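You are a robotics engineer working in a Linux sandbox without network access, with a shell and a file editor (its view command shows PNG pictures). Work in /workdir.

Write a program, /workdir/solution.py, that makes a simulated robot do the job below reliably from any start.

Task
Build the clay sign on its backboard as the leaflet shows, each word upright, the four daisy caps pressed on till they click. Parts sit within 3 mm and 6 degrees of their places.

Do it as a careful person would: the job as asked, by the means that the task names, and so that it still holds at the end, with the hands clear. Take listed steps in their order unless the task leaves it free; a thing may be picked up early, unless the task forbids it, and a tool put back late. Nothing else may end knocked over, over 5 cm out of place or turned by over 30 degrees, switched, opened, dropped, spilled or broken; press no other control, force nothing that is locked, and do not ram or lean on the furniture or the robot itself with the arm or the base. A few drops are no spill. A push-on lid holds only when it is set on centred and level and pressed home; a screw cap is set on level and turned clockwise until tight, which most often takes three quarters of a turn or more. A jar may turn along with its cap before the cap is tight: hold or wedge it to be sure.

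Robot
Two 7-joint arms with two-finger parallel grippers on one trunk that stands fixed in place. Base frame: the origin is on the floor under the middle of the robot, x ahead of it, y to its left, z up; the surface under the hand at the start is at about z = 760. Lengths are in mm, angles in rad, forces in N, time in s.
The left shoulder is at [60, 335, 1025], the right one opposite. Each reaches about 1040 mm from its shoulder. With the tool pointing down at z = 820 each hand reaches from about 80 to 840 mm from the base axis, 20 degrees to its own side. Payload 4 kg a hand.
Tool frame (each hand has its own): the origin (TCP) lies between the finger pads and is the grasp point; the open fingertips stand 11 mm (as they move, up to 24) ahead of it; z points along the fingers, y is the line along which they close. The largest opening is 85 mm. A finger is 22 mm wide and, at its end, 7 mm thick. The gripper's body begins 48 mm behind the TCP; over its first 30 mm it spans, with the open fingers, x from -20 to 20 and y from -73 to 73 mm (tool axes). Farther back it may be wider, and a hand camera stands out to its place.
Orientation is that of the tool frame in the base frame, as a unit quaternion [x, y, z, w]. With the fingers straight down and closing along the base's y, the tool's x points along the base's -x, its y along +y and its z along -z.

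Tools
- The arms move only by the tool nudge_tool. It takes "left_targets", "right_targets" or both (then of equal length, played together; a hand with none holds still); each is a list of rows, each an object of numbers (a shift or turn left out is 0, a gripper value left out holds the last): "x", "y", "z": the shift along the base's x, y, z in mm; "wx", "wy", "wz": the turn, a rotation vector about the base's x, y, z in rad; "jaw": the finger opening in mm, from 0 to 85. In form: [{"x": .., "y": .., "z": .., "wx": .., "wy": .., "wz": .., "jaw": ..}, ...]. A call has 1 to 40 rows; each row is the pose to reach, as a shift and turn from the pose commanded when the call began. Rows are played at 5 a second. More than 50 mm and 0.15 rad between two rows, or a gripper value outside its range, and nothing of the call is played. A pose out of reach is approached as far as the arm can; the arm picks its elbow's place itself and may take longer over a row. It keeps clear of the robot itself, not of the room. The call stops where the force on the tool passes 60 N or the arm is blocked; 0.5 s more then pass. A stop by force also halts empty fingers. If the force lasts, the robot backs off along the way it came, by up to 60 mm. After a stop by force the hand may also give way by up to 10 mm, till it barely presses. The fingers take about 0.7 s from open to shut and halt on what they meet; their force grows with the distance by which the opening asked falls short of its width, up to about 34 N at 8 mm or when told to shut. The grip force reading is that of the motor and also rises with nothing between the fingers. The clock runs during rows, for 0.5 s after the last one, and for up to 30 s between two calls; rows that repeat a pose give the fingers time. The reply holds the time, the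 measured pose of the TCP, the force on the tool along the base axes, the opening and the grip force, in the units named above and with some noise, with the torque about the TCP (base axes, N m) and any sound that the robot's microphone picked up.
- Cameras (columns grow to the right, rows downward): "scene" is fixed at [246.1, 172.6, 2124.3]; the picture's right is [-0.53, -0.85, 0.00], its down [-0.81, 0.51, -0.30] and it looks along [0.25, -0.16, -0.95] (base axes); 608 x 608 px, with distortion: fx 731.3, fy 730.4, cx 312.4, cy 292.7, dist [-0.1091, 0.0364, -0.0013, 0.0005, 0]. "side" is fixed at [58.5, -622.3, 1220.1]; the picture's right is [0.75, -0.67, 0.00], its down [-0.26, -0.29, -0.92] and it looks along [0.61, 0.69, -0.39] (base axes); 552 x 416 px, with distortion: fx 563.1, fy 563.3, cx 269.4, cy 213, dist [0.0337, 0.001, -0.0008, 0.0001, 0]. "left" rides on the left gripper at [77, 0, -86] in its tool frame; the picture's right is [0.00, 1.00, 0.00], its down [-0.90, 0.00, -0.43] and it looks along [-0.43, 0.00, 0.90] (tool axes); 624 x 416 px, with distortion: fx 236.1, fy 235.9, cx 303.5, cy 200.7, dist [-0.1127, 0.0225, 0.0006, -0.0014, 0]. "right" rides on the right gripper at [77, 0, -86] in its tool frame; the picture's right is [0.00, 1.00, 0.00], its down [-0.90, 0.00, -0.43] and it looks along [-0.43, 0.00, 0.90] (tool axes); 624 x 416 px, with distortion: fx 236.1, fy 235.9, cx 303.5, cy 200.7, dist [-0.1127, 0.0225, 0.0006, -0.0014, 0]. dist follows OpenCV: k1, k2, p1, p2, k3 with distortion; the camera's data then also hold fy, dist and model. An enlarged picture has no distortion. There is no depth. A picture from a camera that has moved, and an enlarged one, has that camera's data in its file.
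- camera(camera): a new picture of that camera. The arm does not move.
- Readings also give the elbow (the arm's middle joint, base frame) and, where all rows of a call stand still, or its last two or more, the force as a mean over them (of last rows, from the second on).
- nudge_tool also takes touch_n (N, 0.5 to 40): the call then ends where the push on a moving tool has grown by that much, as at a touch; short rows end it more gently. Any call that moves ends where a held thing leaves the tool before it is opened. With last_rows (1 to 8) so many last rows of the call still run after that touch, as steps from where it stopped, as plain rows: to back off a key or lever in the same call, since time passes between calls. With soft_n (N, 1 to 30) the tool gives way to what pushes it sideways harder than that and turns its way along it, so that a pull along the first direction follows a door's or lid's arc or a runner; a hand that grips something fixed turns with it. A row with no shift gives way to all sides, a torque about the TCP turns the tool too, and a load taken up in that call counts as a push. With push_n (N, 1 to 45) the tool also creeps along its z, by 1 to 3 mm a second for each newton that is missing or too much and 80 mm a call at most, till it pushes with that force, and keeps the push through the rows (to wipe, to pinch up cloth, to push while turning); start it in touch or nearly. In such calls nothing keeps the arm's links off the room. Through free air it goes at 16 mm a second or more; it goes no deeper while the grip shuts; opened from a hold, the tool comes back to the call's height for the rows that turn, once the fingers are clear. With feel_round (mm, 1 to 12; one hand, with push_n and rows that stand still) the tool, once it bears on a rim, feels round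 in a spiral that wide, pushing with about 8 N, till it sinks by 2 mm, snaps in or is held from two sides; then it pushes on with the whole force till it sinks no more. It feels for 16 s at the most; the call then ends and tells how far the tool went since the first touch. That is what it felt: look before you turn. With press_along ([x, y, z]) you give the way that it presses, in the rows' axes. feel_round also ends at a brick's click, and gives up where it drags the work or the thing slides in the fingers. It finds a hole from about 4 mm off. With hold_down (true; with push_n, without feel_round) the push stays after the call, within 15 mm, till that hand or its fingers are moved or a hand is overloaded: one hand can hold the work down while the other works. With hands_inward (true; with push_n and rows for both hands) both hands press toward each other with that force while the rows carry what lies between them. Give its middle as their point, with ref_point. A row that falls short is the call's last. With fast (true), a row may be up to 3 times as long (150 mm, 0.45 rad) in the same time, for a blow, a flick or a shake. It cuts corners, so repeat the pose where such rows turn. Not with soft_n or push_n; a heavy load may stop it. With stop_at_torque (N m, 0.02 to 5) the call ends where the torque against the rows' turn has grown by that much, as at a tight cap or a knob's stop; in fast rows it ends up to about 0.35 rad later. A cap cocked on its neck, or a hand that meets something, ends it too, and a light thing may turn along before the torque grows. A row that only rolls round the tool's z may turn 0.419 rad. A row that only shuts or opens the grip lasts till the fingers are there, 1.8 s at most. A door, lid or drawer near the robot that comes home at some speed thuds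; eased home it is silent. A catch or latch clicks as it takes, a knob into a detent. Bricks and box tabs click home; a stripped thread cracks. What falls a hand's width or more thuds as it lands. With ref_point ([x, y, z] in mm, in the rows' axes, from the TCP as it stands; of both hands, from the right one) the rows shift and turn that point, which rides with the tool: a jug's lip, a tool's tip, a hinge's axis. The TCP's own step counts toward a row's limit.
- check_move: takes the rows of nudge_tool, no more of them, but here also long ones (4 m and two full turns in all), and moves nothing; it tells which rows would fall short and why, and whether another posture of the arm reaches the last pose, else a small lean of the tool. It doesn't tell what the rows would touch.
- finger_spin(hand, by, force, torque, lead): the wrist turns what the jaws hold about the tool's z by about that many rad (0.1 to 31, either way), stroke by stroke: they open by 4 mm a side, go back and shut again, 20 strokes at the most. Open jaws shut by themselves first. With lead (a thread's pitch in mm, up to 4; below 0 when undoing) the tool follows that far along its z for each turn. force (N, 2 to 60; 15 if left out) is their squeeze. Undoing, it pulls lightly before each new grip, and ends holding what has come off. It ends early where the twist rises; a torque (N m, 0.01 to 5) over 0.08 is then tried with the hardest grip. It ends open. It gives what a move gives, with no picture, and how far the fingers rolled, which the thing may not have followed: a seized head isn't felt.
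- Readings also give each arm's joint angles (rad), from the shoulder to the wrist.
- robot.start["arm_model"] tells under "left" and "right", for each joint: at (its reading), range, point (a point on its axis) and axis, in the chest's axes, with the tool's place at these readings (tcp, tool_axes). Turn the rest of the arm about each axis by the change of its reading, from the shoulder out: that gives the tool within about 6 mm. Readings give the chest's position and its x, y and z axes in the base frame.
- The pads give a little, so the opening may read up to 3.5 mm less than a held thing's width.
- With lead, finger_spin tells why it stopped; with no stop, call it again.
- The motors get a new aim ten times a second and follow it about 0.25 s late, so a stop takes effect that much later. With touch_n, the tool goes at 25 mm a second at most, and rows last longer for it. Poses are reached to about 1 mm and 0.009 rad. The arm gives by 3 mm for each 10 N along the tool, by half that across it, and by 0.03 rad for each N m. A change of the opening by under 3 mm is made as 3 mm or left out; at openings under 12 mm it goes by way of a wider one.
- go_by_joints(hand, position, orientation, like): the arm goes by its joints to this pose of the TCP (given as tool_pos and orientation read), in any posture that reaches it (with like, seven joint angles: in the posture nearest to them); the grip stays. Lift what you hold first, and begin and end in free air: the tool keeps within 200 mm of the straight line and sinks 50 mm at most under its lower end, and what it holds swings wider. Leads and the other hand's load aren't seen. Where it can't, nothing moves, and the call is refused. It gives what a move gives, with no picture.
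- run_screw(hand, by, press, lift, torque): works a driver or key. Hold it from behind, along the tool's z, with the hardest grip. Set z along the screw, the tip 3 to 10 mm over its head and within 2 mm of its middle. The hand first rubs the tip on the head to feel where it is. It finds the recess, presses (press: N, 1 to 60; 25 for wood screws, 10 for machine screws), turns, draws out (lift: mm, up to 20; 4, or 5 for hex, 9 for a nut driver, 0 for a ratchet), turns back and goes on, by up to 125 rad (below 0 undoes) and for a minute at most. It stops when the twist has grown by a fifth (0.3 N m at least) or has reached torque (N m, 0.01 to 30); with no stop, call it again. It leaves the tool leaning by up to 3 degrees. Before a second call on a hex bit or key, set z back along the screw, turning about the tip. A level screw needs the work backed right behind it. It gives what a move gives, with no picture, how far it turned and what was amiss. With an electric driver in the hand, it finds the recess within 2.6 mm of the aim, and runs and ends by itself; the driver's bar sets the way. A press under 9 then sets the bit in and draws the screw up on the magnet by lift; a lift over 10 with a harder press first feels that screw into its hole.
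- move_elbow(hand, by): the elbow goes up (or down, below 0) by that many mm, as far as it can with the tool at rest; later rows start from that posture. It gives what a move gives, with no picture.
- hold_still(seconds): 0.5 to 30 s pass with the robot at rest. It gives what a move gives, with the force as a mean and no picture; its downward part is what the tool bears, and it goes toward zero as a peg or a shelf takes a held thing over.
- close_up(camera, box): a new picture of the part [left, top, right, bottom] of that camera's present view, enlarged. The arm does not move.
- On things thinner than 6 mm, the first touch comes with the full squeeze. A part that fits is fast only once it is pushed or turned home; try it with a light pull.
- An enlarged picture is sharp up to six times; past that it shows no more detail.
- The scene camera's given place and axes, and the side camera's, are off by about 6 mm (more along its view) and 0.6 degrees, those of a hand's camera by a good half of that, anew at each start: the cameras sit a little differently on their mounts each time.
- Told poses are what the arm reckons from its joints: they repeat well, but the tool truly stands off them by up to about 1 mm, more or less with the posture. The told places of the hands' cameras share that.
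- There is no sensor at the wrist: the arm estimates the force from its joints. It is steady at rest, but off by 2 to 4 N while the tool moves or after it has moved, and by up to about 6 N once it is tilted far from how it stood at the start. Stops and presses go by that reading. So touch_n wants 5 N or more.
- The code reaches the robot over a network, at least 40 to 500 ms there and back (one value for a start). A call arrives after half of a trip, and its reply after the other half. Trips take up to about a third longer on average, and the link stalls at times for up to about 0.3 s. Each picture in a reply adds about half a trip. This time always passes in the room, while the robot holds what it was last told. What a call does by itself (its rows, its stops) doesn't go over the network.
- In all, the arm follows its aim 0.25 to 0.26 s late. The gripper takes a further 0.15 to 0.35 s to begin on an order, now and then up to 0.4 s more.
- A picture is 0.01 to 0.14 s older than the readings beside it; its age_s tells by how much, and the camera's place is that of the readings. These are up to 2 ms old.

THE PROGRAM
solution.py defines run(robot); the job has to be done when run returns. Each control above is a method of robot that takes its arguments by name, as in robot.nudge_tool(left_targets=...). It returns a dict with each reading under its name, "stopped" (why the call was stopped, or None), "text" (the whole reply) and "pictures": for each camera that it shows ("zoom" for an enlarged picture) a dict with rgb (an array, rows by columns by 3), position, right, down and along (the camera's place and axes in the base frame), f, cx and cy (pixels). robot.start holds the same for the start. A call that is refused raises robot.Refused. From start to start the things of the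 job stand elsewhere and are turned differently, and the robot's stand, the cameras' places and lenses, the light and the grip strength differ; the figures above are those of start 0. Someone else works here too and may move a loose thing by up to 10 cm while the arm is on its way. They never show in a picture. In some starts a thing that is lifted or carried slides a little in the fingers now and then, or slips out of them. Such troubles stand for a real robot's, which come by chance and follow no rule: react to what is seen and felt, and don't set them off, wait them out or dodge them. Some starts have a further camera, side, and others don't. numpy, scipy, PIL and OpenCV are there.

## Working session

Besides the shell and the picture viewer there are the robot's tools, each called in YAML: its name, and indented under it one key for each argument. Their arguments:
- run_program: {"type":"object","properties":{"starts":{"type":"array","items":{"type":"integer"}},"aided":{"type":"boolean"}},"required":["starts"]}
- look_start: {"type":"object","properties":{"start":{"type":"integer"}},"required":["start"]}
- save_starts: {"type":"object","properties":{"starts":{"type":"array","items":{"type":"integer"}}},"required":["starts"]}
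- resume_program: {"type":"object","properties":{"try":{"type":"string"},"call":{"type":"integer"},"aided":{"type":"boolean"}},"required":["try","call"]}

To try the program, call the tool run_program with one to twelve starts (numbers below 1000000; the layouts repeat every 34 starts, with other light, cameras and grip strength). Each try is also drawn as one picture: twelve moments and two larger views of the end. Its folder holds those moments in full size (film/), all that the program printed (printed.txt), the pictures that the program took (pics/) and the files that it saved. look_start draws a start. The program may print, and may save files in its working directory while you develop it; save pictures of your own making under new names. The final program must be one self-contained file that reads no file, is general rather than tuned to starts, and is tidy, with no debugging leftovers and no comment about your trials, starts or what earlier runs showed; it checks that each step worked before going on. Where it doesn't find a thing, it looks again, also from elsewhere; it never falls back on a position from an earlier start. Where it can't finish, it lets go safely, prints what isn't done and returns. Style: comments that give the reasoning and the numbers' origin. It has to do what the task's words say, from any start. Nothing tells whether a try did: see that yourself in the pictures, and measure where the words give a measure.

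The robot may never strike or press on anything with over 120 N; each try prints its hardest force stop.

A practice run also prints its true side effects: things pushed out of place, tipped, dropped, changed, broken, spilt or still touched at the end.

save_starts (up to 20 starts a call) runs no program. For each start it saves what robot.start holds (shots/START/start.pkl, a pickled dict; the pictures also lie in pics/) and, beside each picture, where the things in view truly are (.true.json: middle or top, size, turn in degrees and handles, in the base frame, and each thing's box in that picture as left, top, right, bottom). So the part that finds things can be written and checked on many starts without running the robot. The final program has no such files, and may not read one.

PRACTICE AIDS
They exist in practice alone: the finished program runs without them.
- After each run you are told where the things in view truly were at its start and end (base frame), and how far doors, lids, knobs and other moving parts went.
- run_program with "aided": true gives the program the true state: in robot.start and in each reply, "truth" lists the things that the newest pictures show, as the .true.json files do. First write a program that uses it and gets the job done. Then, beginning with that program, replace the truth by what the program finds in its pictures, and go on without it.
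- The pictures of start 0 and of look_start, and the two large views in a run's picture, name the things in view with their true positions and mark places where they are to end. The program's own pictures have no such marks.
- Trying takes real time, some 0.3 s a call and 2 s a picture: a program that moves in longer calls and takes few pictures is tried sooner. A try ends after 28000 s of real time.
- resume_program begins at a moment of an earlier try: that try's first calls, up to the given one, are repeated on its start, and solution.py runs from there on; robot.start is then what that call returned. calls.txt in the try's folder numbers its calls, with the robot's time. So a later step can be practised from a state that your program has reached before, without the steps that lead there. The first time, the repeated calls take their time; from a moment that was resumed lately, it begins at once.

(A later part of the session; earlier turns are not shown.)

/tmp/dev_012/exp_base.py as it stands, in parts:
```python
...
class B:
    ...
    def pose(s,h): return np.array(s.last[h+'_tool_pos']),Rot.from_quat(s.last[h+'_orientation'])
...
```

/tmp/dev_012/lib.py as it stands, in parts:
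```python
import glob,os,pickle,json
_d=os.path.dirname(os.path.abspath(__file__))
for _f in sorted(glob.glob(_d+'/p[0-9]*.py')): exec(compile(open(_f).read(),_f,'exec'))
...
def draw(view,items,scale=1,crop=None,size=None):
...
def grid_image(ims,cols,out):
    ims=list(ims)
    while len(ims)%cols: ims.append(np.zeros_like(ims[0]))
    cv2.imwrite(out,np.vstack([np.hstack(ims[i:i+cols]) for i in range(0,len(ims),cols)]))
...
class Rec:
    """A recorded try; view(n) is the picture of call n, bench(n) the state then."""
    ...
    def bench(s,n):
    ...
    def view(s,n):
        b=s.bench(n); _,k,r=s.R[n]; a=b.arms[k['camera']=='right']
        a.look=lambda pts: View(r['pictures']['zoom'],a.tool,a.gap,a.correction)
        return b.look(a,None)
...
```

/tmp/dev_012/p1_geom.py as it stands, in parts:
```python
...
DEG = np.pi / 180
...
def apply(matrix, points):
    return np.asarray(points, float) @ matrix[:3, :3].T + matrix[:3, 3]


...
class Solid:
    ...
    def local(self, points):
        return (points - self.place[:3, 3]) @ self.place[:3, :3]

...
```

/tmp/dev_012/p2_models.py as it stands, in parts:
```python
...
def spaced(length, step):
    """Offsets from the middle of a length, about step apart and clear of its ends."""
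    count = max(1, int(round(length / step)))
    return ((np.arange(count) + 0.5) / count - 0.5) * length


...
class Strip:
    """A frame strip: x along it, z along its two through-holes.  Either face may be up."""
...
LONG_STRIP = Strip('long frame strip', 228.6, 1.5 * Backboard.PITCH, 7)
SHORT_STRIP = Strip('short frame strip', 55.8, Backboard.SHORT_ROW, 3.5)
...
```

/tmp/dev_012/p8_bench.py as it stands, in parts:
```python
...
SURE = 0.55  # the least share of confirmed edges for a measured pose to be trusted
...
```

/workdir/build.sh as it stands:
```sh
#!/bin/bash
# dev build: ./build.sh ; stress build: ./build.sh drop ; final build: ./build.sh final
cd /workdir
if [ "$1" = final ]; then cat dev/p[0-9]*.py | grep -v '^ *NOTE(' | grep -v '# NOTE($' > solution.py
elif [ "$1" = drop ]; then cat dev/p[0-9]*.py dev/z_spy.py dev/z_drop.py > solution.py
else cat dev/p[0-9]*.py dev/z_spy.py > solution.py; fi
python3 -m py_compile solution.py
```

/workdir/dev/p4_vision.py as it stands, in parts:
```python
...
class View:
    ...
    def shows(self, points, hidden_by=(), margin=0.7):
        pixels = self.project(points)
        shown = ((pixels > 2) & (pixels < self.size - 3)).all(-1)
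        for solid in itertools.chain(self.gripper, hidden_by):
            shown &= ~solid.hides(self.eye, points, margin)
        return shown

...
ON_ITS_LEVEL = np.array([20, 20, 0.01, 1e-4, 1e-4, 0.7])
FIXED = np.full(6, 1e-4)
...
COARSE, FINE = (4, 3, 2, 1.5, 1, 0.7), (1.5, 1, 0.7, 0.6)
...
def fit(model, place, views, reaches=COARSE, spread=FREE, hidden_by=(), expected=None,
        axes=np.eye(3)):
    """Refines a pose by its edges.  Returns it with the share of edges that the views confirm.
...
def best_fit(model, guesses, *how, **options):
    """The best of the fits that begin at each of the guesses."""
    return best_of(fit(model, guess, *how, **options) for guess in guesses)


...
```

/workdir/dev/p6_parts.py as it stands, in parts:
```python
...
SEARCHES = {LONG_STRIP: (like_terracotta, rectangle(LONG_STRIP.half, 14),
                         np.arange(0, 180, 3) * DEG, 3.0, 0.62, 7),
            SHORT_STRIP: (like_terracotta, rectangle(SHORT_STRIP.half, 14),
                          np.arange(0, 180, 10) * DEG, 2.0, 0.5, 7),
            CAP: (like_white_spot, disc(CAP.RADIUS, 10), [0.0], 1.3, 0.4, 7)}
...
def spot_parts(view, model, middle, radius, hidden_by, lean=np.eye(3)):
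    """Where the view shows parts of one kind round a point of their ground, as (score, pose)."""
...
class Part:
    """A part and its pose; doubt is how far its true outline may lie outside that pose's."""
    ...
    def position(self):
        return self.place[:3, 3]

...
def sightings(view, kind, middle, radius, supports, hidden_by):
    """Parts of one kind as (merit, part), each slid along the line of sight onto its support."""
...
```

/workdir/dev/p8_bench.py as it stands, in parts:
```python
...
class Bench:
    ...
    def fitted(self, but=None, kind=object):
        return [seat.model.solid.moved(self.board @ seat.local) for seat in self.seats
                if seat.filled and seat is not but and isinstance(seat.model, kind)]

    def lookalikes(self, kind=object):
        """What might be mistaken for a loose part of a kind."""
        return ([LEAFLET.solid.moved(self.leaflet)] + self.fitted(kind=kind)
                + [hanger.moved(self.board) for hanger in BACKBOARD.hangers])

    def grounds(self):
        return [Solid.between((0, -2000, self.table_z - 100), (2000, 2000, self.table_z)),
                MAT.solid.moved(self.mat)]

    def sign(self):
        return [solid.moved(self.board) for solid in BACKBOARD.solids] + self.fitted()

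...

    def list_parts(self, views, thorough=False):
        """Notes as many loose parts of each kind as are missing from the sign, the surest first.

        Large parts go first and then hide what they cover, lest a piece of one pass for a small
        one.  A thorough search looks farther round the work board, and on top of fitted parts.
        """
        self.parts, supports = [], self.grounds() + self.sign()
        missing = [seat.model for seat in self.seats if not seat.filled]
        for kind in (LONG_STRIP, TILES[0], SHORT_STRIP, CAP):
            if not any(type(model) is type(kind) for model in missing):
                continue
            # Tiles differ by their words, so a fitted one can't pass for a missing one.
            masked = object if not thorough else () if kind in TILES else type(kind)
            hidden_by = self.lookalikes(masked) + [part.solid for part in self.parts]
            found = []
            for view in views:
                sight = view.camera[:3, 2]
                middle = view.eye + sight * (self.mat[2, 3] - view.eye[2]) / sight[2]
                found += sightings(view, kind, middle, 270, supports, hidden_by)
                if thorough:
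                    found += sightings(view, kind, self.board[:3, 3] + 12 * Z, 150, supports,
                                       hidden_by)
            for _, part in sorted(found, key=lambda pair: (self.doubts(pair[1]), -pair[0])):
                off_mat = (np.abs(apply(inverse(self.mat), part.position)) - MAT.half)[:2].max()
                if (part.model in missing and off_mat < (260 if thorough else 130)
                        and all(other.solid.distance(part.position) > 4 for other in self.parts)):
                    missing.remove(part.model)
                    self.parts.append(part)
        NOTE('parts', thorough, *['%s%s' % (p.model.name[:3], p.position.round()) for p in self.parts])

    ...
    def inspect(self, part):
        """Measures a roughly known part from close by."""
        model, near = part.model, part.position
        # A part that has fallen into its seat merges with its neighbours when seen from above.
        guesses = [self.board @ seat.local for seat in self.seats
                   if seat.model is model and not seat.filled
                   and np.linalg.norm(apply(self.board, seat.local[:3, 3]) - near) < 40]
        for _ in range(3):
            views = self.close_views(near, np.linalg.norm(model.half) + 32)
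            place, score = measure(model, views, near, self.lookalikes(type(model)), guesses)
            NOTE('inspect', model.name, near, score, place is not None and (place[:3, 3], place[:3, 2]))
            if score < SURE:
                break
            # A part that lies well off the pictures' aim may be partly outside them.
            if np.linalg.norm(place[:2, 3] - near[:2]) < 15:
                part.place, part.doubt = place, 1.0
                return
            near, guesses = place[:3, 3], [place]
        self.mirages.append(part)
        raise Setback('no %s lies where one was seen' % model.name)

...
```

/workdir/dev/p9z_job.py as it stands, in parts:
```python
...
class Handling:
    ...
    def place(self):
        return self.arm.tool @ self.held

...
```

run_program:
  starts: [125,119,138,140,144,151,153,158]
  aided: true

```text
start 125: the program ran to its end; ended at 1741 s after 706 calls; force stops 0; side effects: none; picture: runs/017_start125/film.png
truly, at the start (base frame, mm): long frame strip middle [693.0, 60.0, 773.0], turned -89.0 degrees; long frame strip middle [741.0, 55.0, 773.0], turned -91.0 degrees; short frame strip middle [676.0, -199.0, 773.0], turned 14.0 degrees; short frame strip middle [591.0, -245.0, 770.0], turned -113.0 degrees; short frame strip middle [460.0, 20.0, 770.0], turned 133.0 degrees; short frame strip middle [461.0, -107.0, 768.0], turned -178.0 degrees; word tile middle [668.0, 335.0, 777.0], turned 115.0 degrees; word tile middle [712.0, 250.0, 777.0], turned -95.0 degrees; word tile middle [501.0, 358.0, 777.0], turned -49.0 degrees; daisy cap middle [598.0, -120.0, 775.0], turned -56.0 degrees; daisy cap middle [756.0, -212.0, 775.0], turned -155.0 degrees; daisy cap middle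 [713.0, -104.0, 775.0], turned 59.0 degrees; daisy cap middle [504.0, -261.0, 766.0], turned -79.0 degrees; sign backboard middle [589.0, 60.0, 783.0], turned -90.0 degrees; sign work board middle [620.0, 60.0, 764.0], turned -90.0 degrees
truly, at the end (base frame, mm): long frame strip middle [546.0, 60.0, 785.0], turned -90.0 degrees; long frame strip middle [618.0, 60.0, 785.0], turned -90.0 degrees; short frame strip middle [582.0, -47.0, 785.0], turned -90.0 degrees; short frame strip middle [582.0, 96.0, 785.0], turned -90.0 degrees; short frame strip middle [582.0, 24.0, 785.0], turned 90.0 degrees; short frame strip middle [583.0, 167.0, 785.0], turned 90.0 degrees; word tile middle [582.0, 132.0, 789.0], turned -90.0 degrees; word tile middle [581.0, 60.0, 789.0], turned -91.0 degrees; word tile middle [582.0, -11.0, 789.0], turned -90.0 degrees; daisy cap middle [618.0, 167.0, 797.0], turned -157.0 degrees; daisy cap middle [546.0, -47.0, 797.0], turned -131.0 degrees; daisy cap middle [618.0, -47.0, 797.0], turned -151.0 degrees; daisy cap middle [546.0, 167.0, 797.0], turned -149.0 degrees
truly, parts that move: cat's head turns from -20 (shut) to 20 (open) degrees: -0 at the start, -0 to -0 on the way, -0 at the end
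Setback: the left hand was made to drop its load.
Setback: the left hand was made to drop its load.
Setback: the left hand was made to drop its load.
Setback: the left hand was made to drop its load.
Setback: the left hand was made to drop its load.
Setback: the right hand was made to drop its load.
Setback: the right hand was made to drop its load.
Setback: the right hand was made to drop its load.
Setback: the left hand was made to drop its load.
The sign is finished.

start 119: the program ran to its end; ended at 1587 s after 670 calls; force stops 0; side effects: none; picture: runs/017_start119/film.png
truly, at the start (base frame, mm): long frame strip middle [643.0, 10.0, 773.0], turned -89.0 degrees; long frame strip middle [691.0, 5.0, 773.0], turned -91.0 degrees; short frame strip middle [651.0, -302.0, 770.0], turned -6.0 degrees; short frame strip middle [499.0, -258.0, 773.0], turned 147.0 degrees; short frame strip middle [574.0, -283.0, 773.0], turned 153.0 degrees; short frame strip middle [410.0, 10.0, 770.0], turned 153.0 degrees; word tile middle [470.0, 297.0, 777.0], turned 103.0 degrees; word tile middle [679.0, 228.0, 777.0], turned -150.0 degrees; word tile middle [429.0, 194.0, 777.0], turned -158.0 degrees; daisy cap middle [729.0, -298.0, 766.0], turned 83.0 degrees; daisy cap middle [642.0, -142.0, 775.0], turned 42.0 degrees; daisy cap middle [698.0, -189.0, 775.0], turned 30.0 degrees; daisy cap middle [638.0, -177.0, 775.0], turned 84.0 degrees; sign backboard middle [539.0, 10.0, 783.0], turned -90.0 degrees; sign work board middle [570.0, 10.0, 764.0], turned -90.0 degrees
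truly, at the end (base frame, mm): long frame strip middle [493.0, 10.0, 785.0], turned -91.0 degrees; long frame strip middle [565.0, 9.0, 785.0], turned -91.0 degrees; short frame strip middle [529.0, 45.0, 785.0], turned 88.0 degrees; short frame strip middle [528.0, -26.0, 785.0], turned -91.0 degrees; short frame strip middle [531.0, 117.0, 785.0], turned -91.0 degrees; short frame strip middle [526.0, -98.0, 785.0], turned 89.0 degrees; word tile middle [530.0, 81.0, 789.0], turned -91.0 degrees; word tile middle [528.0, 9.0, 789.0], turned -91.0 degrees; word tile middle [527.0, -62.0, 789.0], turned -91.0 degrees; daisy cap middle [495.0, 118.0, 797.0], turned -110.0 degrees; daisy cap middle [567.0, 116.0, 797.0], turned -7.0 degrees; daisy cap middle [490.0, -97.0, 797.0], turned 104.0 degrees; daisy cap middle [562.0, -98.0, 797.0], turned 109.0 degrees
truly, parts that move: cat's head turns from -20 (shut) to 20 (open) degrees: -0 at the start, -0 to -0 on the way, -0 at the end
Setback: the left hand was made to drop its load.
Setback: the left hand was made to drop its load.
Setback: the left hand was made to drop its load.
Setback: the left hand was made to drop its load.
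Setback: the fingers did not close on the short frame strip.
Setback: the right hand was made to drop its load.
Setback: the right hand was made to drop its load.
Setback: the left hand was made to drop its load.
Setback: the left hand was made to drop its load.
Setback: the right hand was made to drop its load.
The sign is finished.

start 138: the program ran to its end; ended at 1387 s after 677 calls; force stops 0; side effects: none; picture: runs/017_start138/film.png
truly, at the start (base frame, mm): long frame strip middle [693.0, 60.0, 773.0], turned -89.0 degrees; long frame strip middle [741.0, 55.0, 773.0], turned -91.0 degrees; short frame strip middle [551.0, -142.0, 773.0], turned 79.0 degrees; short frame strip middle [655.0, -244.0, 770.0], turned -71.0 degrees; short frame strip middle [581.0, -243.0, 772.0], turned -49.0 degrees; short frame strip middle [476.0, 31.0, 773.0], turned 152.0 degrees; word tile middle [653.0, 369.0, 774.0], turned 81.0 degrees; word tile middle [712.0, 250.0, 777.0], turned -95.0 degrees; word tile middle [491.0, 246.0, 777.0], turned -76.0 degrees; daisy cap middle [481.0, -190.0, 775.0], turned -71.0 degrees; daisy cap middle [680.0, -87.0, 775.0], turned 14.0 degrees; daisy cap middle [754.0, -120.0, 775.0], turned 18.0 degrees; daisy cap middle [757.0, -230.0, 775.0], turned -126.0 degrees; sign backboard middle [589.0, 60.0, 783.0], turned -90.0 degrees; sign work board middle [620.0, 60.0, 764.0], turned -90.0 degrees; clay sign leaflet middle [902.0, 49.0, 893.0], turned -93.0 degrees
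truly, at the end (base frame, mm): long frame strip middle [546.0, 60.0, 785.0], turned -90.0 degrees; long frame strip middle [618.0, 60.0, 785.0], turned -90.0 degrees; short frame strip middle [582.0, -47.0, 785.0], turned 90.0 degrees; short frame strip middle [582.0, 96.0, 785.0], turned 90.0 degrees; short frame strip middle [582.0, 25.0, 785.0], turned 90.0 degrees; short frame strip middle [582.0, 167.0, 785.0], turned -90.0 degrees; word tile middle [582.0, 133.0, 789.0], turned -90.0 degrees; word tile middle [582.0, 60.0, 789.0], turned -89.0 degrees; word tile middle [581.0, -10.0, 789.0], turned -90.0 degrees; daisy cap middle [546.0, 168.0, 797.0], turned -21.0 degrees; daisy cap middle [618.0, 167.0, 797.0], turned -109.0 degrees; daisy cap middle [545.0, -47.0, 797.0], turned 26.0 degrees; daisy cap middle [618.0, -47.0, 797.0], turned 50.0 degrees
truly, parts that move: cat's head turns from -20 (shut) to 20 (open) degrees: -0 at the start, -0 to -0 on the way, -0 at the end
Setback: the left hand was made to drop its load.
Setback: the left hand was made to drop its load.
Setback: the left hand was made to drop its load.
Setback: the left hand was made to drop its load.
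Setback: the right hand was made to drop its load.
Setback: the left hand was made to drop its load.
Setback: the left hand was made to drop its load.
Setback: the left hand was made to drop its load.
Setback: the right hand was made to drop its load.
Setback: the right hand was made to drop its load.
The sign is finished.

start 140: the program ran to its end; ended at 1703 s after 624 calls; force stops 0; side effects: none; picture: runs/017_start140/film.png
truly, at the start (base frame, mm): long frame strip middle [593.0, -40.0, 773.0], turned -89.0 degrees; long frame strip middle [641.0, -45.0, 773.0], turned -91.0 degrees; short frame strip middle [556.0, -283.0, 773.0], turned 84.0 degrees; short frame strip middle [603.0, -326.0, 773.0], turned -65.0 degrees; short frame strip middle [379.0, -143.0, 773.0], turned -30.0 degrees; short frame strip middle [544.0, -220.0, 773.0], turned 34.0 degrees; word tile middle [500.0, 153.0, 777.0], turned -88.0 degrees; word tile middle [636.0, 143.0, 777.0], turned 28.0 degrees; word tile middle [391.0, 208.0, 777.0], turned -176.0 degrees; daisy cap middle [357.0, -330.0, 766.0], turned 17.0 degrees; daisy cap middle [443.0, -328.0, 775.0], turned 13.0 degrees; daisy cap middle [664.0, -244.0, 775.0], turned -172.0 degrees; daisy cap middle [459.0, -294.0, 775.0], turned 110.0 degrees; sign backboard middle [489.0, -40.0, 783.0], turned -90.0 degrees; sign work board middle [520.0, -40.0, 764.0], turned -90.0 degrees; clay sign leaflet middle [804.0, -49.0, 893.0], turned -95.0 degrees
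truly, at the end (base frame, mm): long frame strip middle [444.0, -40.0, 785.0], turned -90.0 degrees; long frame strip middle [516.0, -41.0, 785.0], turned -90.0 degrees; short frame strip middle [519.0, -110.0, 794.0], turned 174.0 degrees; short frame strip middle [480.0, 67.0, 785.0], turned 90.0 degrees; short frame strip middle [480.0, -4.0, 785.0], turned -90.0 degrees; short frame strip middle [480.0, -76.0, 785.0], turned 91.0 degrees; word tile middle [500.0, 153.0, 777.0], turned -88.0 degrees; word tile middle [636.0, 143.0, 777.0], turned 28.0 degrees; word tile middle [391.0, 208.0, 777.0], turned -176.0 degrees; daisy cap middle [357.0, -330.0, 766.0], turned 17.0 degrees; daisy cap middle [443.0, -328.0, 775.0], turned 13.0 degrees; daisy cap middle [664.0, -244.0, 775.0], turned -172.0 degrees; daisy cap middle [459.0, -294.0, 775.0], turned 110.0 degrees
truly, parts that move: cat's head turns from -20 (shut) to 20 (open) degrees: -0 at the start, -0 to -0 on the way, -0 at the end
Setback: the left hand was made to drop its load.
Setback: the left hand was made to drop its load.
Setback: the left hand was made to drop its load.
Setback: the left hand was made to drop its load.
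Setback: the right hand was made to drop its load.
Setback: the right hand was made to drop its load.
Setback: the left hand was made to drop its load.
Setback: no short frame strip is in sight.
Setback: no short frame strip is in sight.
Setback: no short frame strip is in sight.
Setback: no short frame strip is in sight.
Setback: no short frame strip is in sight.
Setback: no short frame strip is in sight.
Setback: no short frame strip is in sight.
Setback: no short frame strip is in sight.
Stopped: stuck.
Not done: short strip 4, one-tree tile, two-tree tile, three-tree tile, lower left cap, lower right cap, upper left cap, upper right cap.

start 144: the program ran to its end; ended at 1591 s after 753 calls; force stops 0; side effects: none; picture: runs/017_start144/film.png
truly, at the start (base frame, mm): long frame strip middle [693.0, -40.0, 773.0], turned -89.0 degrees; long frame strip middle [741.0, -45.0, 773.0], turned -91.0 degrees; short frame strip middle [506.0, -247.0, 773.0], turned 95.0 degrees; short frame strip middle [470.0, -186.0, 772.0], turned -80.0 degrees; short frame strip middle [475.0, -77.0, 773.0], turned 29.0 degrees; short frame strip middle [632.0, -309.0, 773.0], turned -62.0 degrees; word tile middle [682.0, 249.0, 777.0], turned -63.0 degrees; word tile middle [754.0, 116.0, 777.0], turned -9.0 degrees; word tile middle [528.0, 207.0, 777.0], turned 24.0 degrees; daisy cap middle [694.0, -351.0, 766.0], turned -38.0 degrees; daisy cap middle [481.0, -349.0, 770.0], turned -61.0 degrees; daisy cap middle [801.0, -68.0, 766.0], turned 46.0 degrees; daisy cap middle [801.0, -327.0, 766.0], turned 21.0 degrees; sign backboard middle [589.0, -40.0, 783.0], turned -90.0 degrees; sign work board middle [620.0, -40.0, 764.0], turned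 -90.0 degrees
truly, at the end (base frame, mm): long frame strip middle [544.0, -39.0, 785.0], turned -89.0 degrees; long frame strip middle [616.0, -37.0, 785.0], turned -89.0 degrees; short frame strip middle [581.0, -145.0, 785.0], turned 91.0 degrees; short frame strip middle [580.0, -74.0, 785.0], turned -89.0 degrees; short frame strip middle [579.0, -2.0, 785.0], turned -89.0 degrees; short frame strip middle [578.0, 70.0, 785.0], turned 91.0 degrees; word tile middle [579.0, 35.0, 789.0], turned -89.0 degrees; word tile middle [580.0, -38.0, 789.0], turned -89.0 degrees; word tile middle [581.0, -109.0, 789.0], turned -90.0 degrees; daisy cap middle [546.0, -146.0, 797.0], turned -115.0 degrees; daisy cap middle [541.0, 69.0, 797.0], turned -34.0 degrees; daisy cap middle [618.0, -144.0, 797.0], turned 178.0 degrees; daisy cap middle [614.0, 70.0, 797.0], turned 138.0 degrees
truly, parts that move: cat's head turns from -20 (shut) to 20 (open) degrees: -0 at the start, -0 to -0 on the way, -0 at the end
Setback: the right hand was made to drop its load.
Setback: the right hand was made to drop its load.
Setback: the right hand was made to drop its load.
Setback: the left hand was made to drop its load.
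Setback: the left hand was made to drop its load.
Setback: the left hand was made to drop its load.
Setback: the right hand was made to drop its load.
Setback: no daisy cap lies where one was seen.
Setback: the right hand was made to drop its load.
Setback: the left hand was made to drop its load.
The sign is finished.

start 151: the program ran to its end; ended at 1193 s after 574 calls; force stops 0; side effects: none; picture: runs/017_start151/film.png
truly, at the start (base frame, mm): long frame strip middle [693.0, -40.0, 773.0], turned -89.0 degrees; long frame strip middle [741.0, -45.0, 773.0], turned -91.0 degrees; short frame strip middle [468.0, -177.0, 772.0], turned 84.0 degrees; short frame strip middle [466.0, -327.0, 771.0], turned -132.0 degrees; short frame strip middle [484.0, -78.0, 773.0], turned -126.0 degrees; short frame strip middle [639.0, -272.0, 773.0], turned 54.0 degrees; word tile middle [467.0, 57.0, 776.0], turned 47.0 degrees; word tile middle [734.0, 126.0, 777.0], turned -54.0 degrees; word tile middle [527.0, 272.0, 774.0], turned 117.0 degrees; daisy cap middle [458.0, -249.0, 766.0], turned 66.0 degrees; daisy cap middle [709.0, -333.0, 775.0], turned -66.0 degrees; daisy cap middle [761.0, -199.0, 775.0], turned -55.0 degrees; daisy cap middle [579.0, -354.0, 766.0], turned 66.0 degrees; sign backboard middle [589.0, -40.0, 783.0], turned -90.0 degrees; sign work board middle [620.0, -40.0, 764.0], turned -90.0 degrees
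truly, at the end (base frame, mm): long frame strip middle [546.0, -39.0, 785.0], turned -90.0 degrees; long frame strip middle [618.0, -39.0, 785.0], turned 90.0 degrees; short frame strip middle [581.0, -147.0, 785.0], turned 90.0 degrees; short frame strip middle [581.0, 68.0, 785.0], turned -90.0 degrees; short frame strip middle [582.0, -76.0, 785.0], turned 90.0 degrees; short frame strip middle [582.0, -3.0, 785.0], turned -91.0 degrees; word tile middle [581.0, 33.0, 789.0], turned -90.0 degrees; word tile middle [582.0, -39.0, 789.0], turned -89.0 degrees; word tile middle [582.0, -110.0, 789.0], turned -89.0 degrees; daisy cap middle [546.0, 68.0, 797.0], turned -155.0 degrees; daisy cap middle [618.0, 68.0, 797.0], turned -118.0 degrees; daisy cap middle [546.0, -147.0, 797.0], turned -35.0 degrees; daisy cap middle [618.0, -147.0, 797.0], turned 67.0 degrees
Setback: the right hand was made to drop its load.
Setback: the left hand was made to drop its load.
Setback: the left hand was made to drop its load.
Setback: the right hand was made to drop its load.
Setback: the left hand was made to drop its load.
Setback: the right hand was made to drop its load.
Setback: the right hand was made to drop its load.
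The sign is finished.

start 153: the program ran to its end; ended at 1271 s after 574 calls; force stops 0; side effects: none; picture: runs/017_start153/film.png
truly, at the start (base frame, mm): long frame strip middle [643.0, 10.0, 773.0], turned -89.0 degrees; long frame strip middle [691.0, 5.0, 773.0], turned -91.0 degrees; short frame strip middle [651.0, -302.0, 770.0], turned -6.0 degrees; short frame strip middle [499.0, -258.0, 773.0], turned 147.0 degrees; short frame strip middle [574.0, -283.0, 773.0], turned 153.0 degrees; short frame strip middle [410.0, 10.0, 770.0], turned 153.0 degrees; word tile middle [470.0, 297.0, 777.0], turned 103.0 degrees; word tile middle [679.0, 228.0, 777.0], turned -150.0 degrees; word tile middle [429.0, 194.0, 777.0], turned -158.0 degrees; daisy cap middle [729.0, -298.0, 766.0], turned 83.0 degrees; daisy cap middle [642.0, -142.0, 775.0], turned 42.0 degrees; daisy cap middle [698.0, -189.0, 775.0], turned 30.0 degrees; daisy cap middle [638.0, -177.0, 775.0], turned 84.0 degrees; sign backboard middle [539.0, 10.0, 783.0], turned -90.0 degrees; sign work board middle [570.0, 10.0, 764.0], turned -90.0 degrees; clay sign leaflet middle [855.0, -16.0, 893.0], turned -85.0 degrees
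truly, at the end (base frame, mm): long frame strip middle [497.0, 13.0, 785.0], turned -90.0 degrees; long frame strip middle [569.0, 12.0, 785.0], turned -90.0 degrees; short frame strip middle [532.0, 120.0, 785.0], turned 90.0 degrees; short frame strip middle [533.0, 49.0, 785.0], turned -90.0 degrees; short frame strip middle [532.0, -94.0, 785.0], turned 90.0 degrees; short frame strip middle [533.0, -23.0, 785.0], turned 90.0 degrees; word tile middle [533.0, 85.0, 789.0], turned -90.0 degrees; word tile middle [532.0, 12.0, 789.0], turned -90.0 degrees; word tile middle [532.0, -59.0, 789.0], turned -90.0 degrees; daisy cap middle [496.0, 120.0, 797.0], turned 75.0 degrees; daisy cap middle [568.0, 120.0, 797.0], turned 108.0 degrees; daisy cap middle [569.0, -95.0, 797.0], turned -37.0 degrees; daisy cap middle [497.0, -95.0, 797.0], turned 0.0 degrees
truly, parts that move: cat's head turns from -20 (shut) to 20 (open) degrees: -0 at the start, -0 to -0 on the way, -0 at the end
Setback: the left hand was made to drop its load.
Setback: the left hand was made to drop its load.
Setback: the left hand was made to drop its load.
Setback: the left hand was made to drop its load.
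Setback: the right hand was made to drop its load.
Setback: the right hand was made to drop its load.
The sign is finished.

start 158: the program ran to its end; ended at 1547 s after 666 calls; force stops 0; side effects: none; picture: runs/017_start158/film.png
truly, at the start (base frame, mm): long frame strip middle [643.0, -90.0, 773.0], turned -89.0 degrees; long frame strip middle [691.0, -95.0, 773.0], turned -91.0 degrees; short frame strip middle [648.0, -346.0, 773.0], turned 87.0 degrees; short frame strip middle [411.0, -399.0, 764.0], turned -148.0 degrees; short frame strip middle [630.0, -384.0, 773.0], turned 91.0 degrees; short frame strip middle [486.0, -360.0, 773.0], turned -34.0 degrees; word tile middle [531.0, 211.0, 776.0], turned -126.0 degrees; word tile middle [662.0, 100.0, 777.0], turned -95.0 degrees; word tile middle [419.0, 132.0, 776.0], turned -22.0 degrees; daisy cap middle [629.0, -233.0, 775.0], turned 71.0 degrees; daisy cap middle [542.0, -405.0, 766.0], turned 116.0 degrees; daisy cap middle [688.0, -296.0, 775.0], turned -1.0 degrees; daisy cap middle [744.0, -370.0, 766.0], turned -20.0 degrees; sign backboard middle [539.0, -90.0, 783.0], turned -90.0 degrees; sign work board middle [570.0, -90.0, 764.0], turned -90.0 degrees
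truly, at the end (base frame, mm): long frame strip middle [486.0, -93.0, 785.0], turned -89.0 degrees; long frame strip middle [559.0, -91.0, 785.0], turned -89.0 degrees; short frame strip middle [520.0, 16.0, 785.0], turned -89.0 degrees; short frame strip middle [523.0, -128.0, 785.0], turned 93.0 degrees; short frame strip middle [521.0, -56.0, 785.0], turned -89.0 degrees; short frame strip middle [525.0, -200.0, 785.0], turned -89.0 degrees; word tile middle [521.0, -21.0, 789.0], turned -89.0 degrees; word tile middle [523.0, -93.0, 789.0], turned -87.0 degrees; word tile middle [524.0, -164.0, 789.0], turned -86.0 degrees; daisy cap middle [561.0, -199.0, 797.0], turned -132.0 degrees; daisy cap middle [484.0, 15.0, 797.0], turned 145.0 degrees; daisy cap middle [488.0, -200.0, 797.0], turned 76.0 degrees; daisy cap middle [556.0, 16.0, 797.0], turned -161.0 degrees
truly, parts that move: cat's head turns from -20 (shut) to 20 (open) degrees: -0 at the start, -0 to -0 on the way, -0 at the end
Setback: the right hand was made to drop its load.
Setback: the right hand was made to drop its load.
Setback: the right hand was made to drop its load.
Setback: the left hand was made to drop its load.
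Setback: the right hand was made to drop its load.
Setback: the left hand was made to drop its load.
Setback: the right hand was made to drop its load.
Setback: the right hand was made to drop its load.
The sign is finished.
```

```bash
cd /workdir; cat > /tmp/t30.py <<'EOF'
exec(open('/workdir/dev/lib.py').read().replace("os.path.abspath(__file__)","'/workdir/dev/lib.py'"))
import re,time
run='017_start140'
R=Rec(run); shots=[]; last=None
for l in open(f'/workdir/runs/{run}/log.txt'):
    m=re.match(r'#(\d+) close_up',l)
    if m: shots.append(int(m[1]))
    if l.startswith('>> parts True'): last=shots[-12:]
b=R.bench(last[-1]); vs=[R.view(n) for n in last]
s=list(SEARCHES[SHORT_STRIP]); s[4]=0.12; SEARCHES[SHORT_STRIP]=tuple(s)
hid=b.lookalikes(Strip); ims=[]
for n,v in zip(last,vs):
    f=sightings(v,SHORT_STRIP,b.board[:3,3]+12*Z,150,b.grounds()+b.sign(),hid)
    g=spot_parts(v,SHORT_STRIP,b.board[:3,3]+12*Z,150,hid)
    print(n,[(round(a[0],2),p.position.round(),round(np.arctan2(p.place[1,0],p.place[0,0])/DEG)) for a,(m,p) in zip(g,f)])
    if v.shows(np.array([[519,-110,794.]]))[0]: ims.append(draw(v,[],crop=(np.array([510,-100,794.]),80),size=330))
grid_image(ims,4,'/tmp/a140.png')
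EOF
python3 /tmp/t30.py
```

```text
599 []
601 []
604 [(0.22, array([ 517., -130.,  794.]), 70)]
606 []
608 [(0.29, array([ 532., -111.,  785.]), 90), (0.15, array([ 517., -110.,  794.]), 60)]
610 []
612 [(0.14, array([ 518., -135.,  794.]), 70)]
614 []
617 [(0.28, array([ 523., -108.,  794.]), 80)]
619 []
621 []
623 []
```

View /tmp/a140.png

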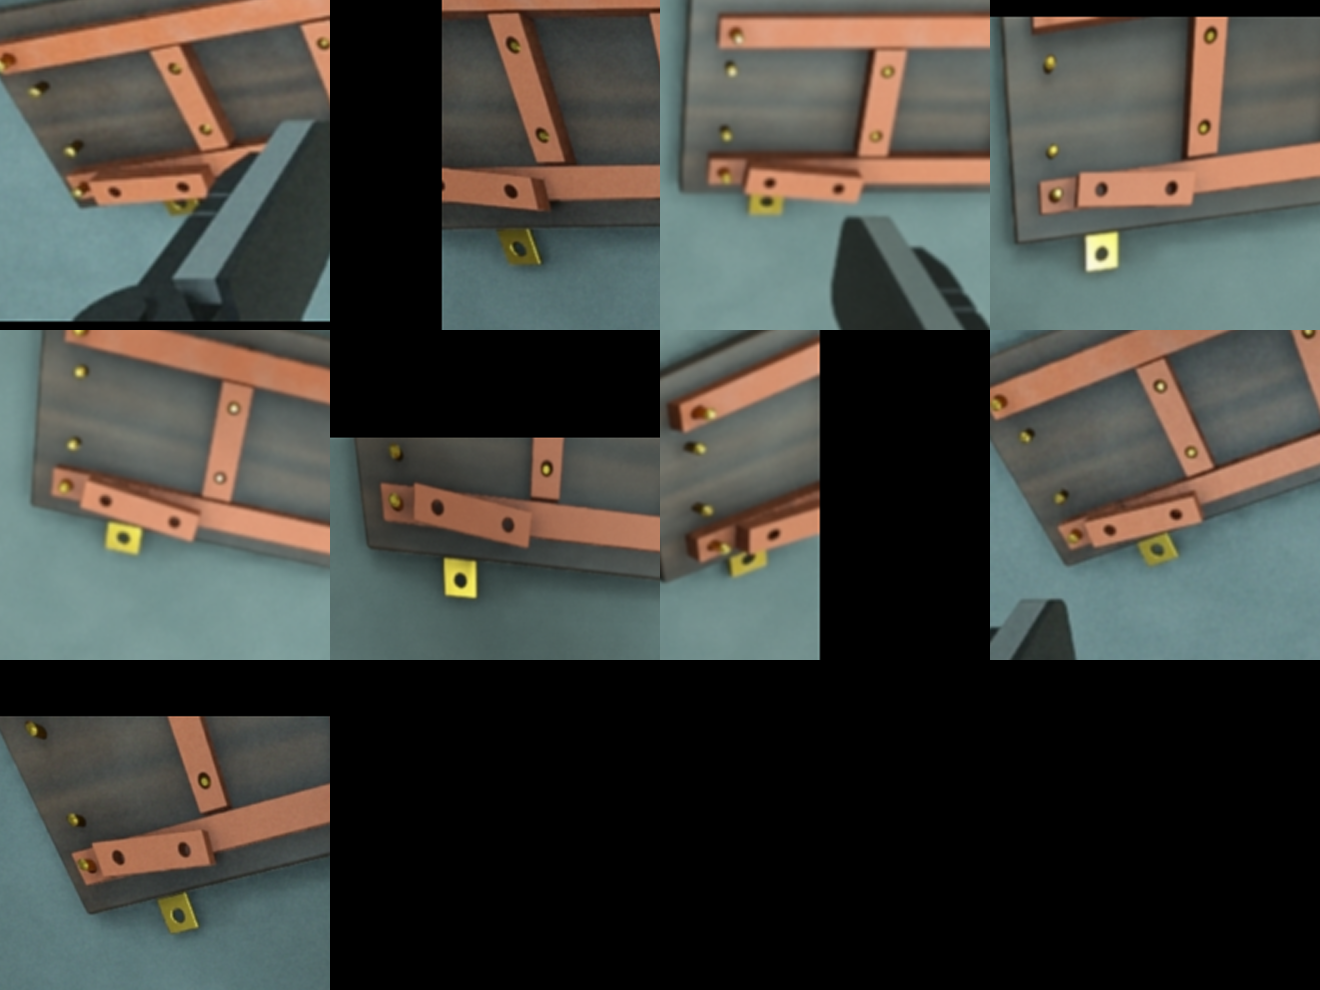

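```bash
cd /workdir; cat > /tmp/t31.py <<'EOF'
exec(open('/workdir/dev/lib.py').read().replace("os.path.abspath(__file__)","'/workdir/dev/lib.py'"))
import re,time
for run in ('017_start140','014_start118','015_start119'):
    R=Rec(run); shots=[]; last=None
    for l in open(f'/workdir/runs/{run}/log.txt'):
        m=re.match(r'#(\d+) close_up',l)
        if m: shots.append(int(m[1]))
        if l.startswith('>> parts True'): last=shots[-12:]
    b=R.bench(last[-1]); vs=[R.view(n) for n in last]
    t=time.time()
    G=[b.board@s.local@pose((x,0,9)) for s in b.steps[0] for x in spaced(200,8)]
    F=sorted([fit(SHORT_STRIP,g,vs,COARSE,ON_ITS_LEVEL) for g in G],key=lambda p:-p[1])
    print(run,time.time()-t,[(round(s,2),p[:3,3].round(),round(np.arctan2(p[1,0],p[0,0])/DEG)) for p,s in F[:6]])
    if run.endswith('140'):
        for v in vs: print(round(fit(SHORT_STRIP,F[0][0],[v],FINE,FIXED,b.fitted())[1],2),end=' ')
        print(fit(SHORT_STRIP,F[0][0],vs,(5,)+COARSE,hidden_by=b.lookalikes(Strip)))
EOF
python3 /tmp/t31.py
```

```text
017_start140 1.8327093124389648 [(0.52, array([ 518., -110.,  794.]), -92), (0.38, array([ 518., -123.,  794.]), -92), (0.35, array([ 518., -127.,  794.]), -92), (0.3, array([ 517., -135.,  794.]), -93), (0.28, array([518., -96., 794.]), -88), (0.27, array([ 518., -106.,  794.]), -91)]
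0.58 0.27 0.56 0.41 0.5 0.58 0.76 0.0 0.49 0.57 0.0 0.0 (array([[  -0.1 ,    0.99,   -0.01,  519.39],
       [  -0.99,   -0.1 ,    0.  , -110.27],
       [  -0.  ,    0.01,    1.  ,  793.82],
       [   0.  ,    0.  ,    0.  ,    1.  ]]), 0.7787895903021271)
014_start118 1.9269623756408691 [(0.24, array([566., 146., 795.]), -91), (0.22, array([566., -29., 795.]), -91), (0.22, array([565.,  99., 795.]), -90), (0.22, array([565.,  82., 795.]), -89), (0.22, array([493., 153., 795.]), -87), (0.21, array([565., 116., 795.]), -90)]
015_start119 1.9382150173187256 [(0.27, array([567., -78., 794.]), -90), (0.25, array([567., -71., 794.]), -90), (0.24, array([567., -63., 794.]), -90), (0.24, array([567., -54., 794.]), -89), (0.23, array([566., -39., 794.]), -89), (0.23, array([566.,  98., 794.]), -90)]
```

```bash
cd /workdir; python3 - <<'EOF'
def sub(path, old, new):
    s=open(path).read(); assert s.count(old)==1,(path,old,s.count(old)); open(path,'w').write(s.replace(old,new))
sub('dev/p8_bench.py','''    def list_parts(self, views, thorough=False):
''','''    def stacked_strip(self, views, hidden_by):
        """Sights by its edges a short strip that lies along a long one, lost in its colour."""
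        guesses = [self.board @ seat.local @ pose((x, 0, Strip.THICKNESS))
                   for seat in self.steps[0] for x in spaced(2 * LONG_STRIP.half[0], 6)]
        place, score = best_fit(SHORT_STRIP, guesses, views, COARSE, ON_ITS_LEVEL, hidden_by)
        return [(score, Part(SHORT_STRIP, place, 5))] if score > SURE else []

    def list_parts(self, views, thorough=False):
''')
sub('dev/p8_bench.py','''            found = []
            for view in views:
                sight =''','''            found = self.stacked_strip(views, hidden_by) if thorough and kind is SHORT_STRIP else []
            for view in views:
                sight =''')
sub('dev/p8_bench.py','''        # A part that has fallen into its seat merges with its neighbours when seen from above.
        guesses = [self.board @ seat.local for seat in self.seats
                   if seat.model is model and not seat.filled
                   and np.linalg.norm(apply(self.board, seat.local[:3, 3]) - near) < 40]
''','''        # A part that has fallen into its seat, or onto a strip, merges with what is round it.
        guesses = [self.board @ seat.local for seat in self.seats
                   if seat.model is model and not seat.filled
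                   and np.linalg.norm(apply(self.board, seat.local[:3, 3]) - near) < 40]
        if model is SHORT_STRIP:
            guesses.append(part.place)
''')
EOF
cat > /tmp/t32.py <<'EOF'
exec(open('/workdir/dev/lib.py').read().replace("os.path.abspath(__file__)","'/workdir/dev/lib.py'"))
import re,time
for run in ('017_start140','014_start118','015_start119'):
    R=Rec(run); shots=[]; last=None
    for l in open(f'/workdir/runs/{run}/log.txt'):
        m=re.match(r'#(\d+) close_up',l)
        if m: shots.append(int(m[1]))
        if l.startswith('>> parts True'): last=shots[-12:]
    b=R.bench(last[-1]); vs=[R.view(n) for n in last]
    t=time.time(); print(run,[(s,p.position) for s,p in b.stacked_strip(vs,b.lookalikes(Strip))],time.time()-t)
    G=[b.board@s.local@pose((x,0,9)) for s in b.steps[0] for x in spaced(228,6)]
    print(sorted(round(fit(SHORT_STRIP,g,vs,COARSE,ON_ITS_LEVEL,b.lookalikes(Strip))[1],2) for g in G)[-6:])
    if run.endswith('140'): b.list_parts(vs,True)
EOF
python3 /tmp/t32.py; ./build.sh drop
```

```text
017_start140 [(0.5597905414349877, array([ 518.18, -110.18,  794.41]))] 4.781876087188721
[0.31, 0.34, 0.36, 0.37, 0.4, 0.56]
parts True thr[392. 207. 777.] two[637. 143. 777.] one[500. 153. 777.] sho[ 518. -110.  794.] dai[ 358. -330.  766.] dai[ 664. -246.  775.] dai[ 445. -329.  775.] dai[ 460. -296.  775.]
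014_start118 [] 4.264904737472534
[0.23, 0.23, 0.24, 0.24, 0.24, 0.28]
015_start119 [] 4.203684091567993
[0.24, 0.25, 0.25, 0.25, 0.26, 0.3]
```

```bash
cd /workdir; sed -i 's/        return \[(score, Part(SHORT_STRIP, place, 5))\] if score > SURE else \[\]/        # A bare long strip confirms up to 0.3 of those edges.\n        return [(score, Part(SHORT_STRIP, place, 5))] if score > 0.4 else []/' dev/p8_bench.py; grep -n -A8 'def stacked_strip' dev/p8_bench.py; ./build.sh drop
```

```text
215:    def stacked_strip(self, views, hidden_by):
216-        """Sights by its edges a short strip that lies along a long one, lost in its colour."""
217-        guesses = [self.board @ seat.local @ pose((x, 0, Strip.THICKNESS))
218-                   for seat in self.steps[0] for x in spaced(2 * LONG_STRIP.half[0], 6)]
219-        place, score = best_fit(SHORT_STRIP, guesses, views, COARSE, ON_ITS_LEVEL, hidden_by)
220-        # A bare long strip confirms up to 0.3 of those edges.
221-        return [(score, Part(SHORT_STRIP, place, 5))] if score > 0.4 else []
222-
223-    def list_parts(self, views, thorough=False):
```

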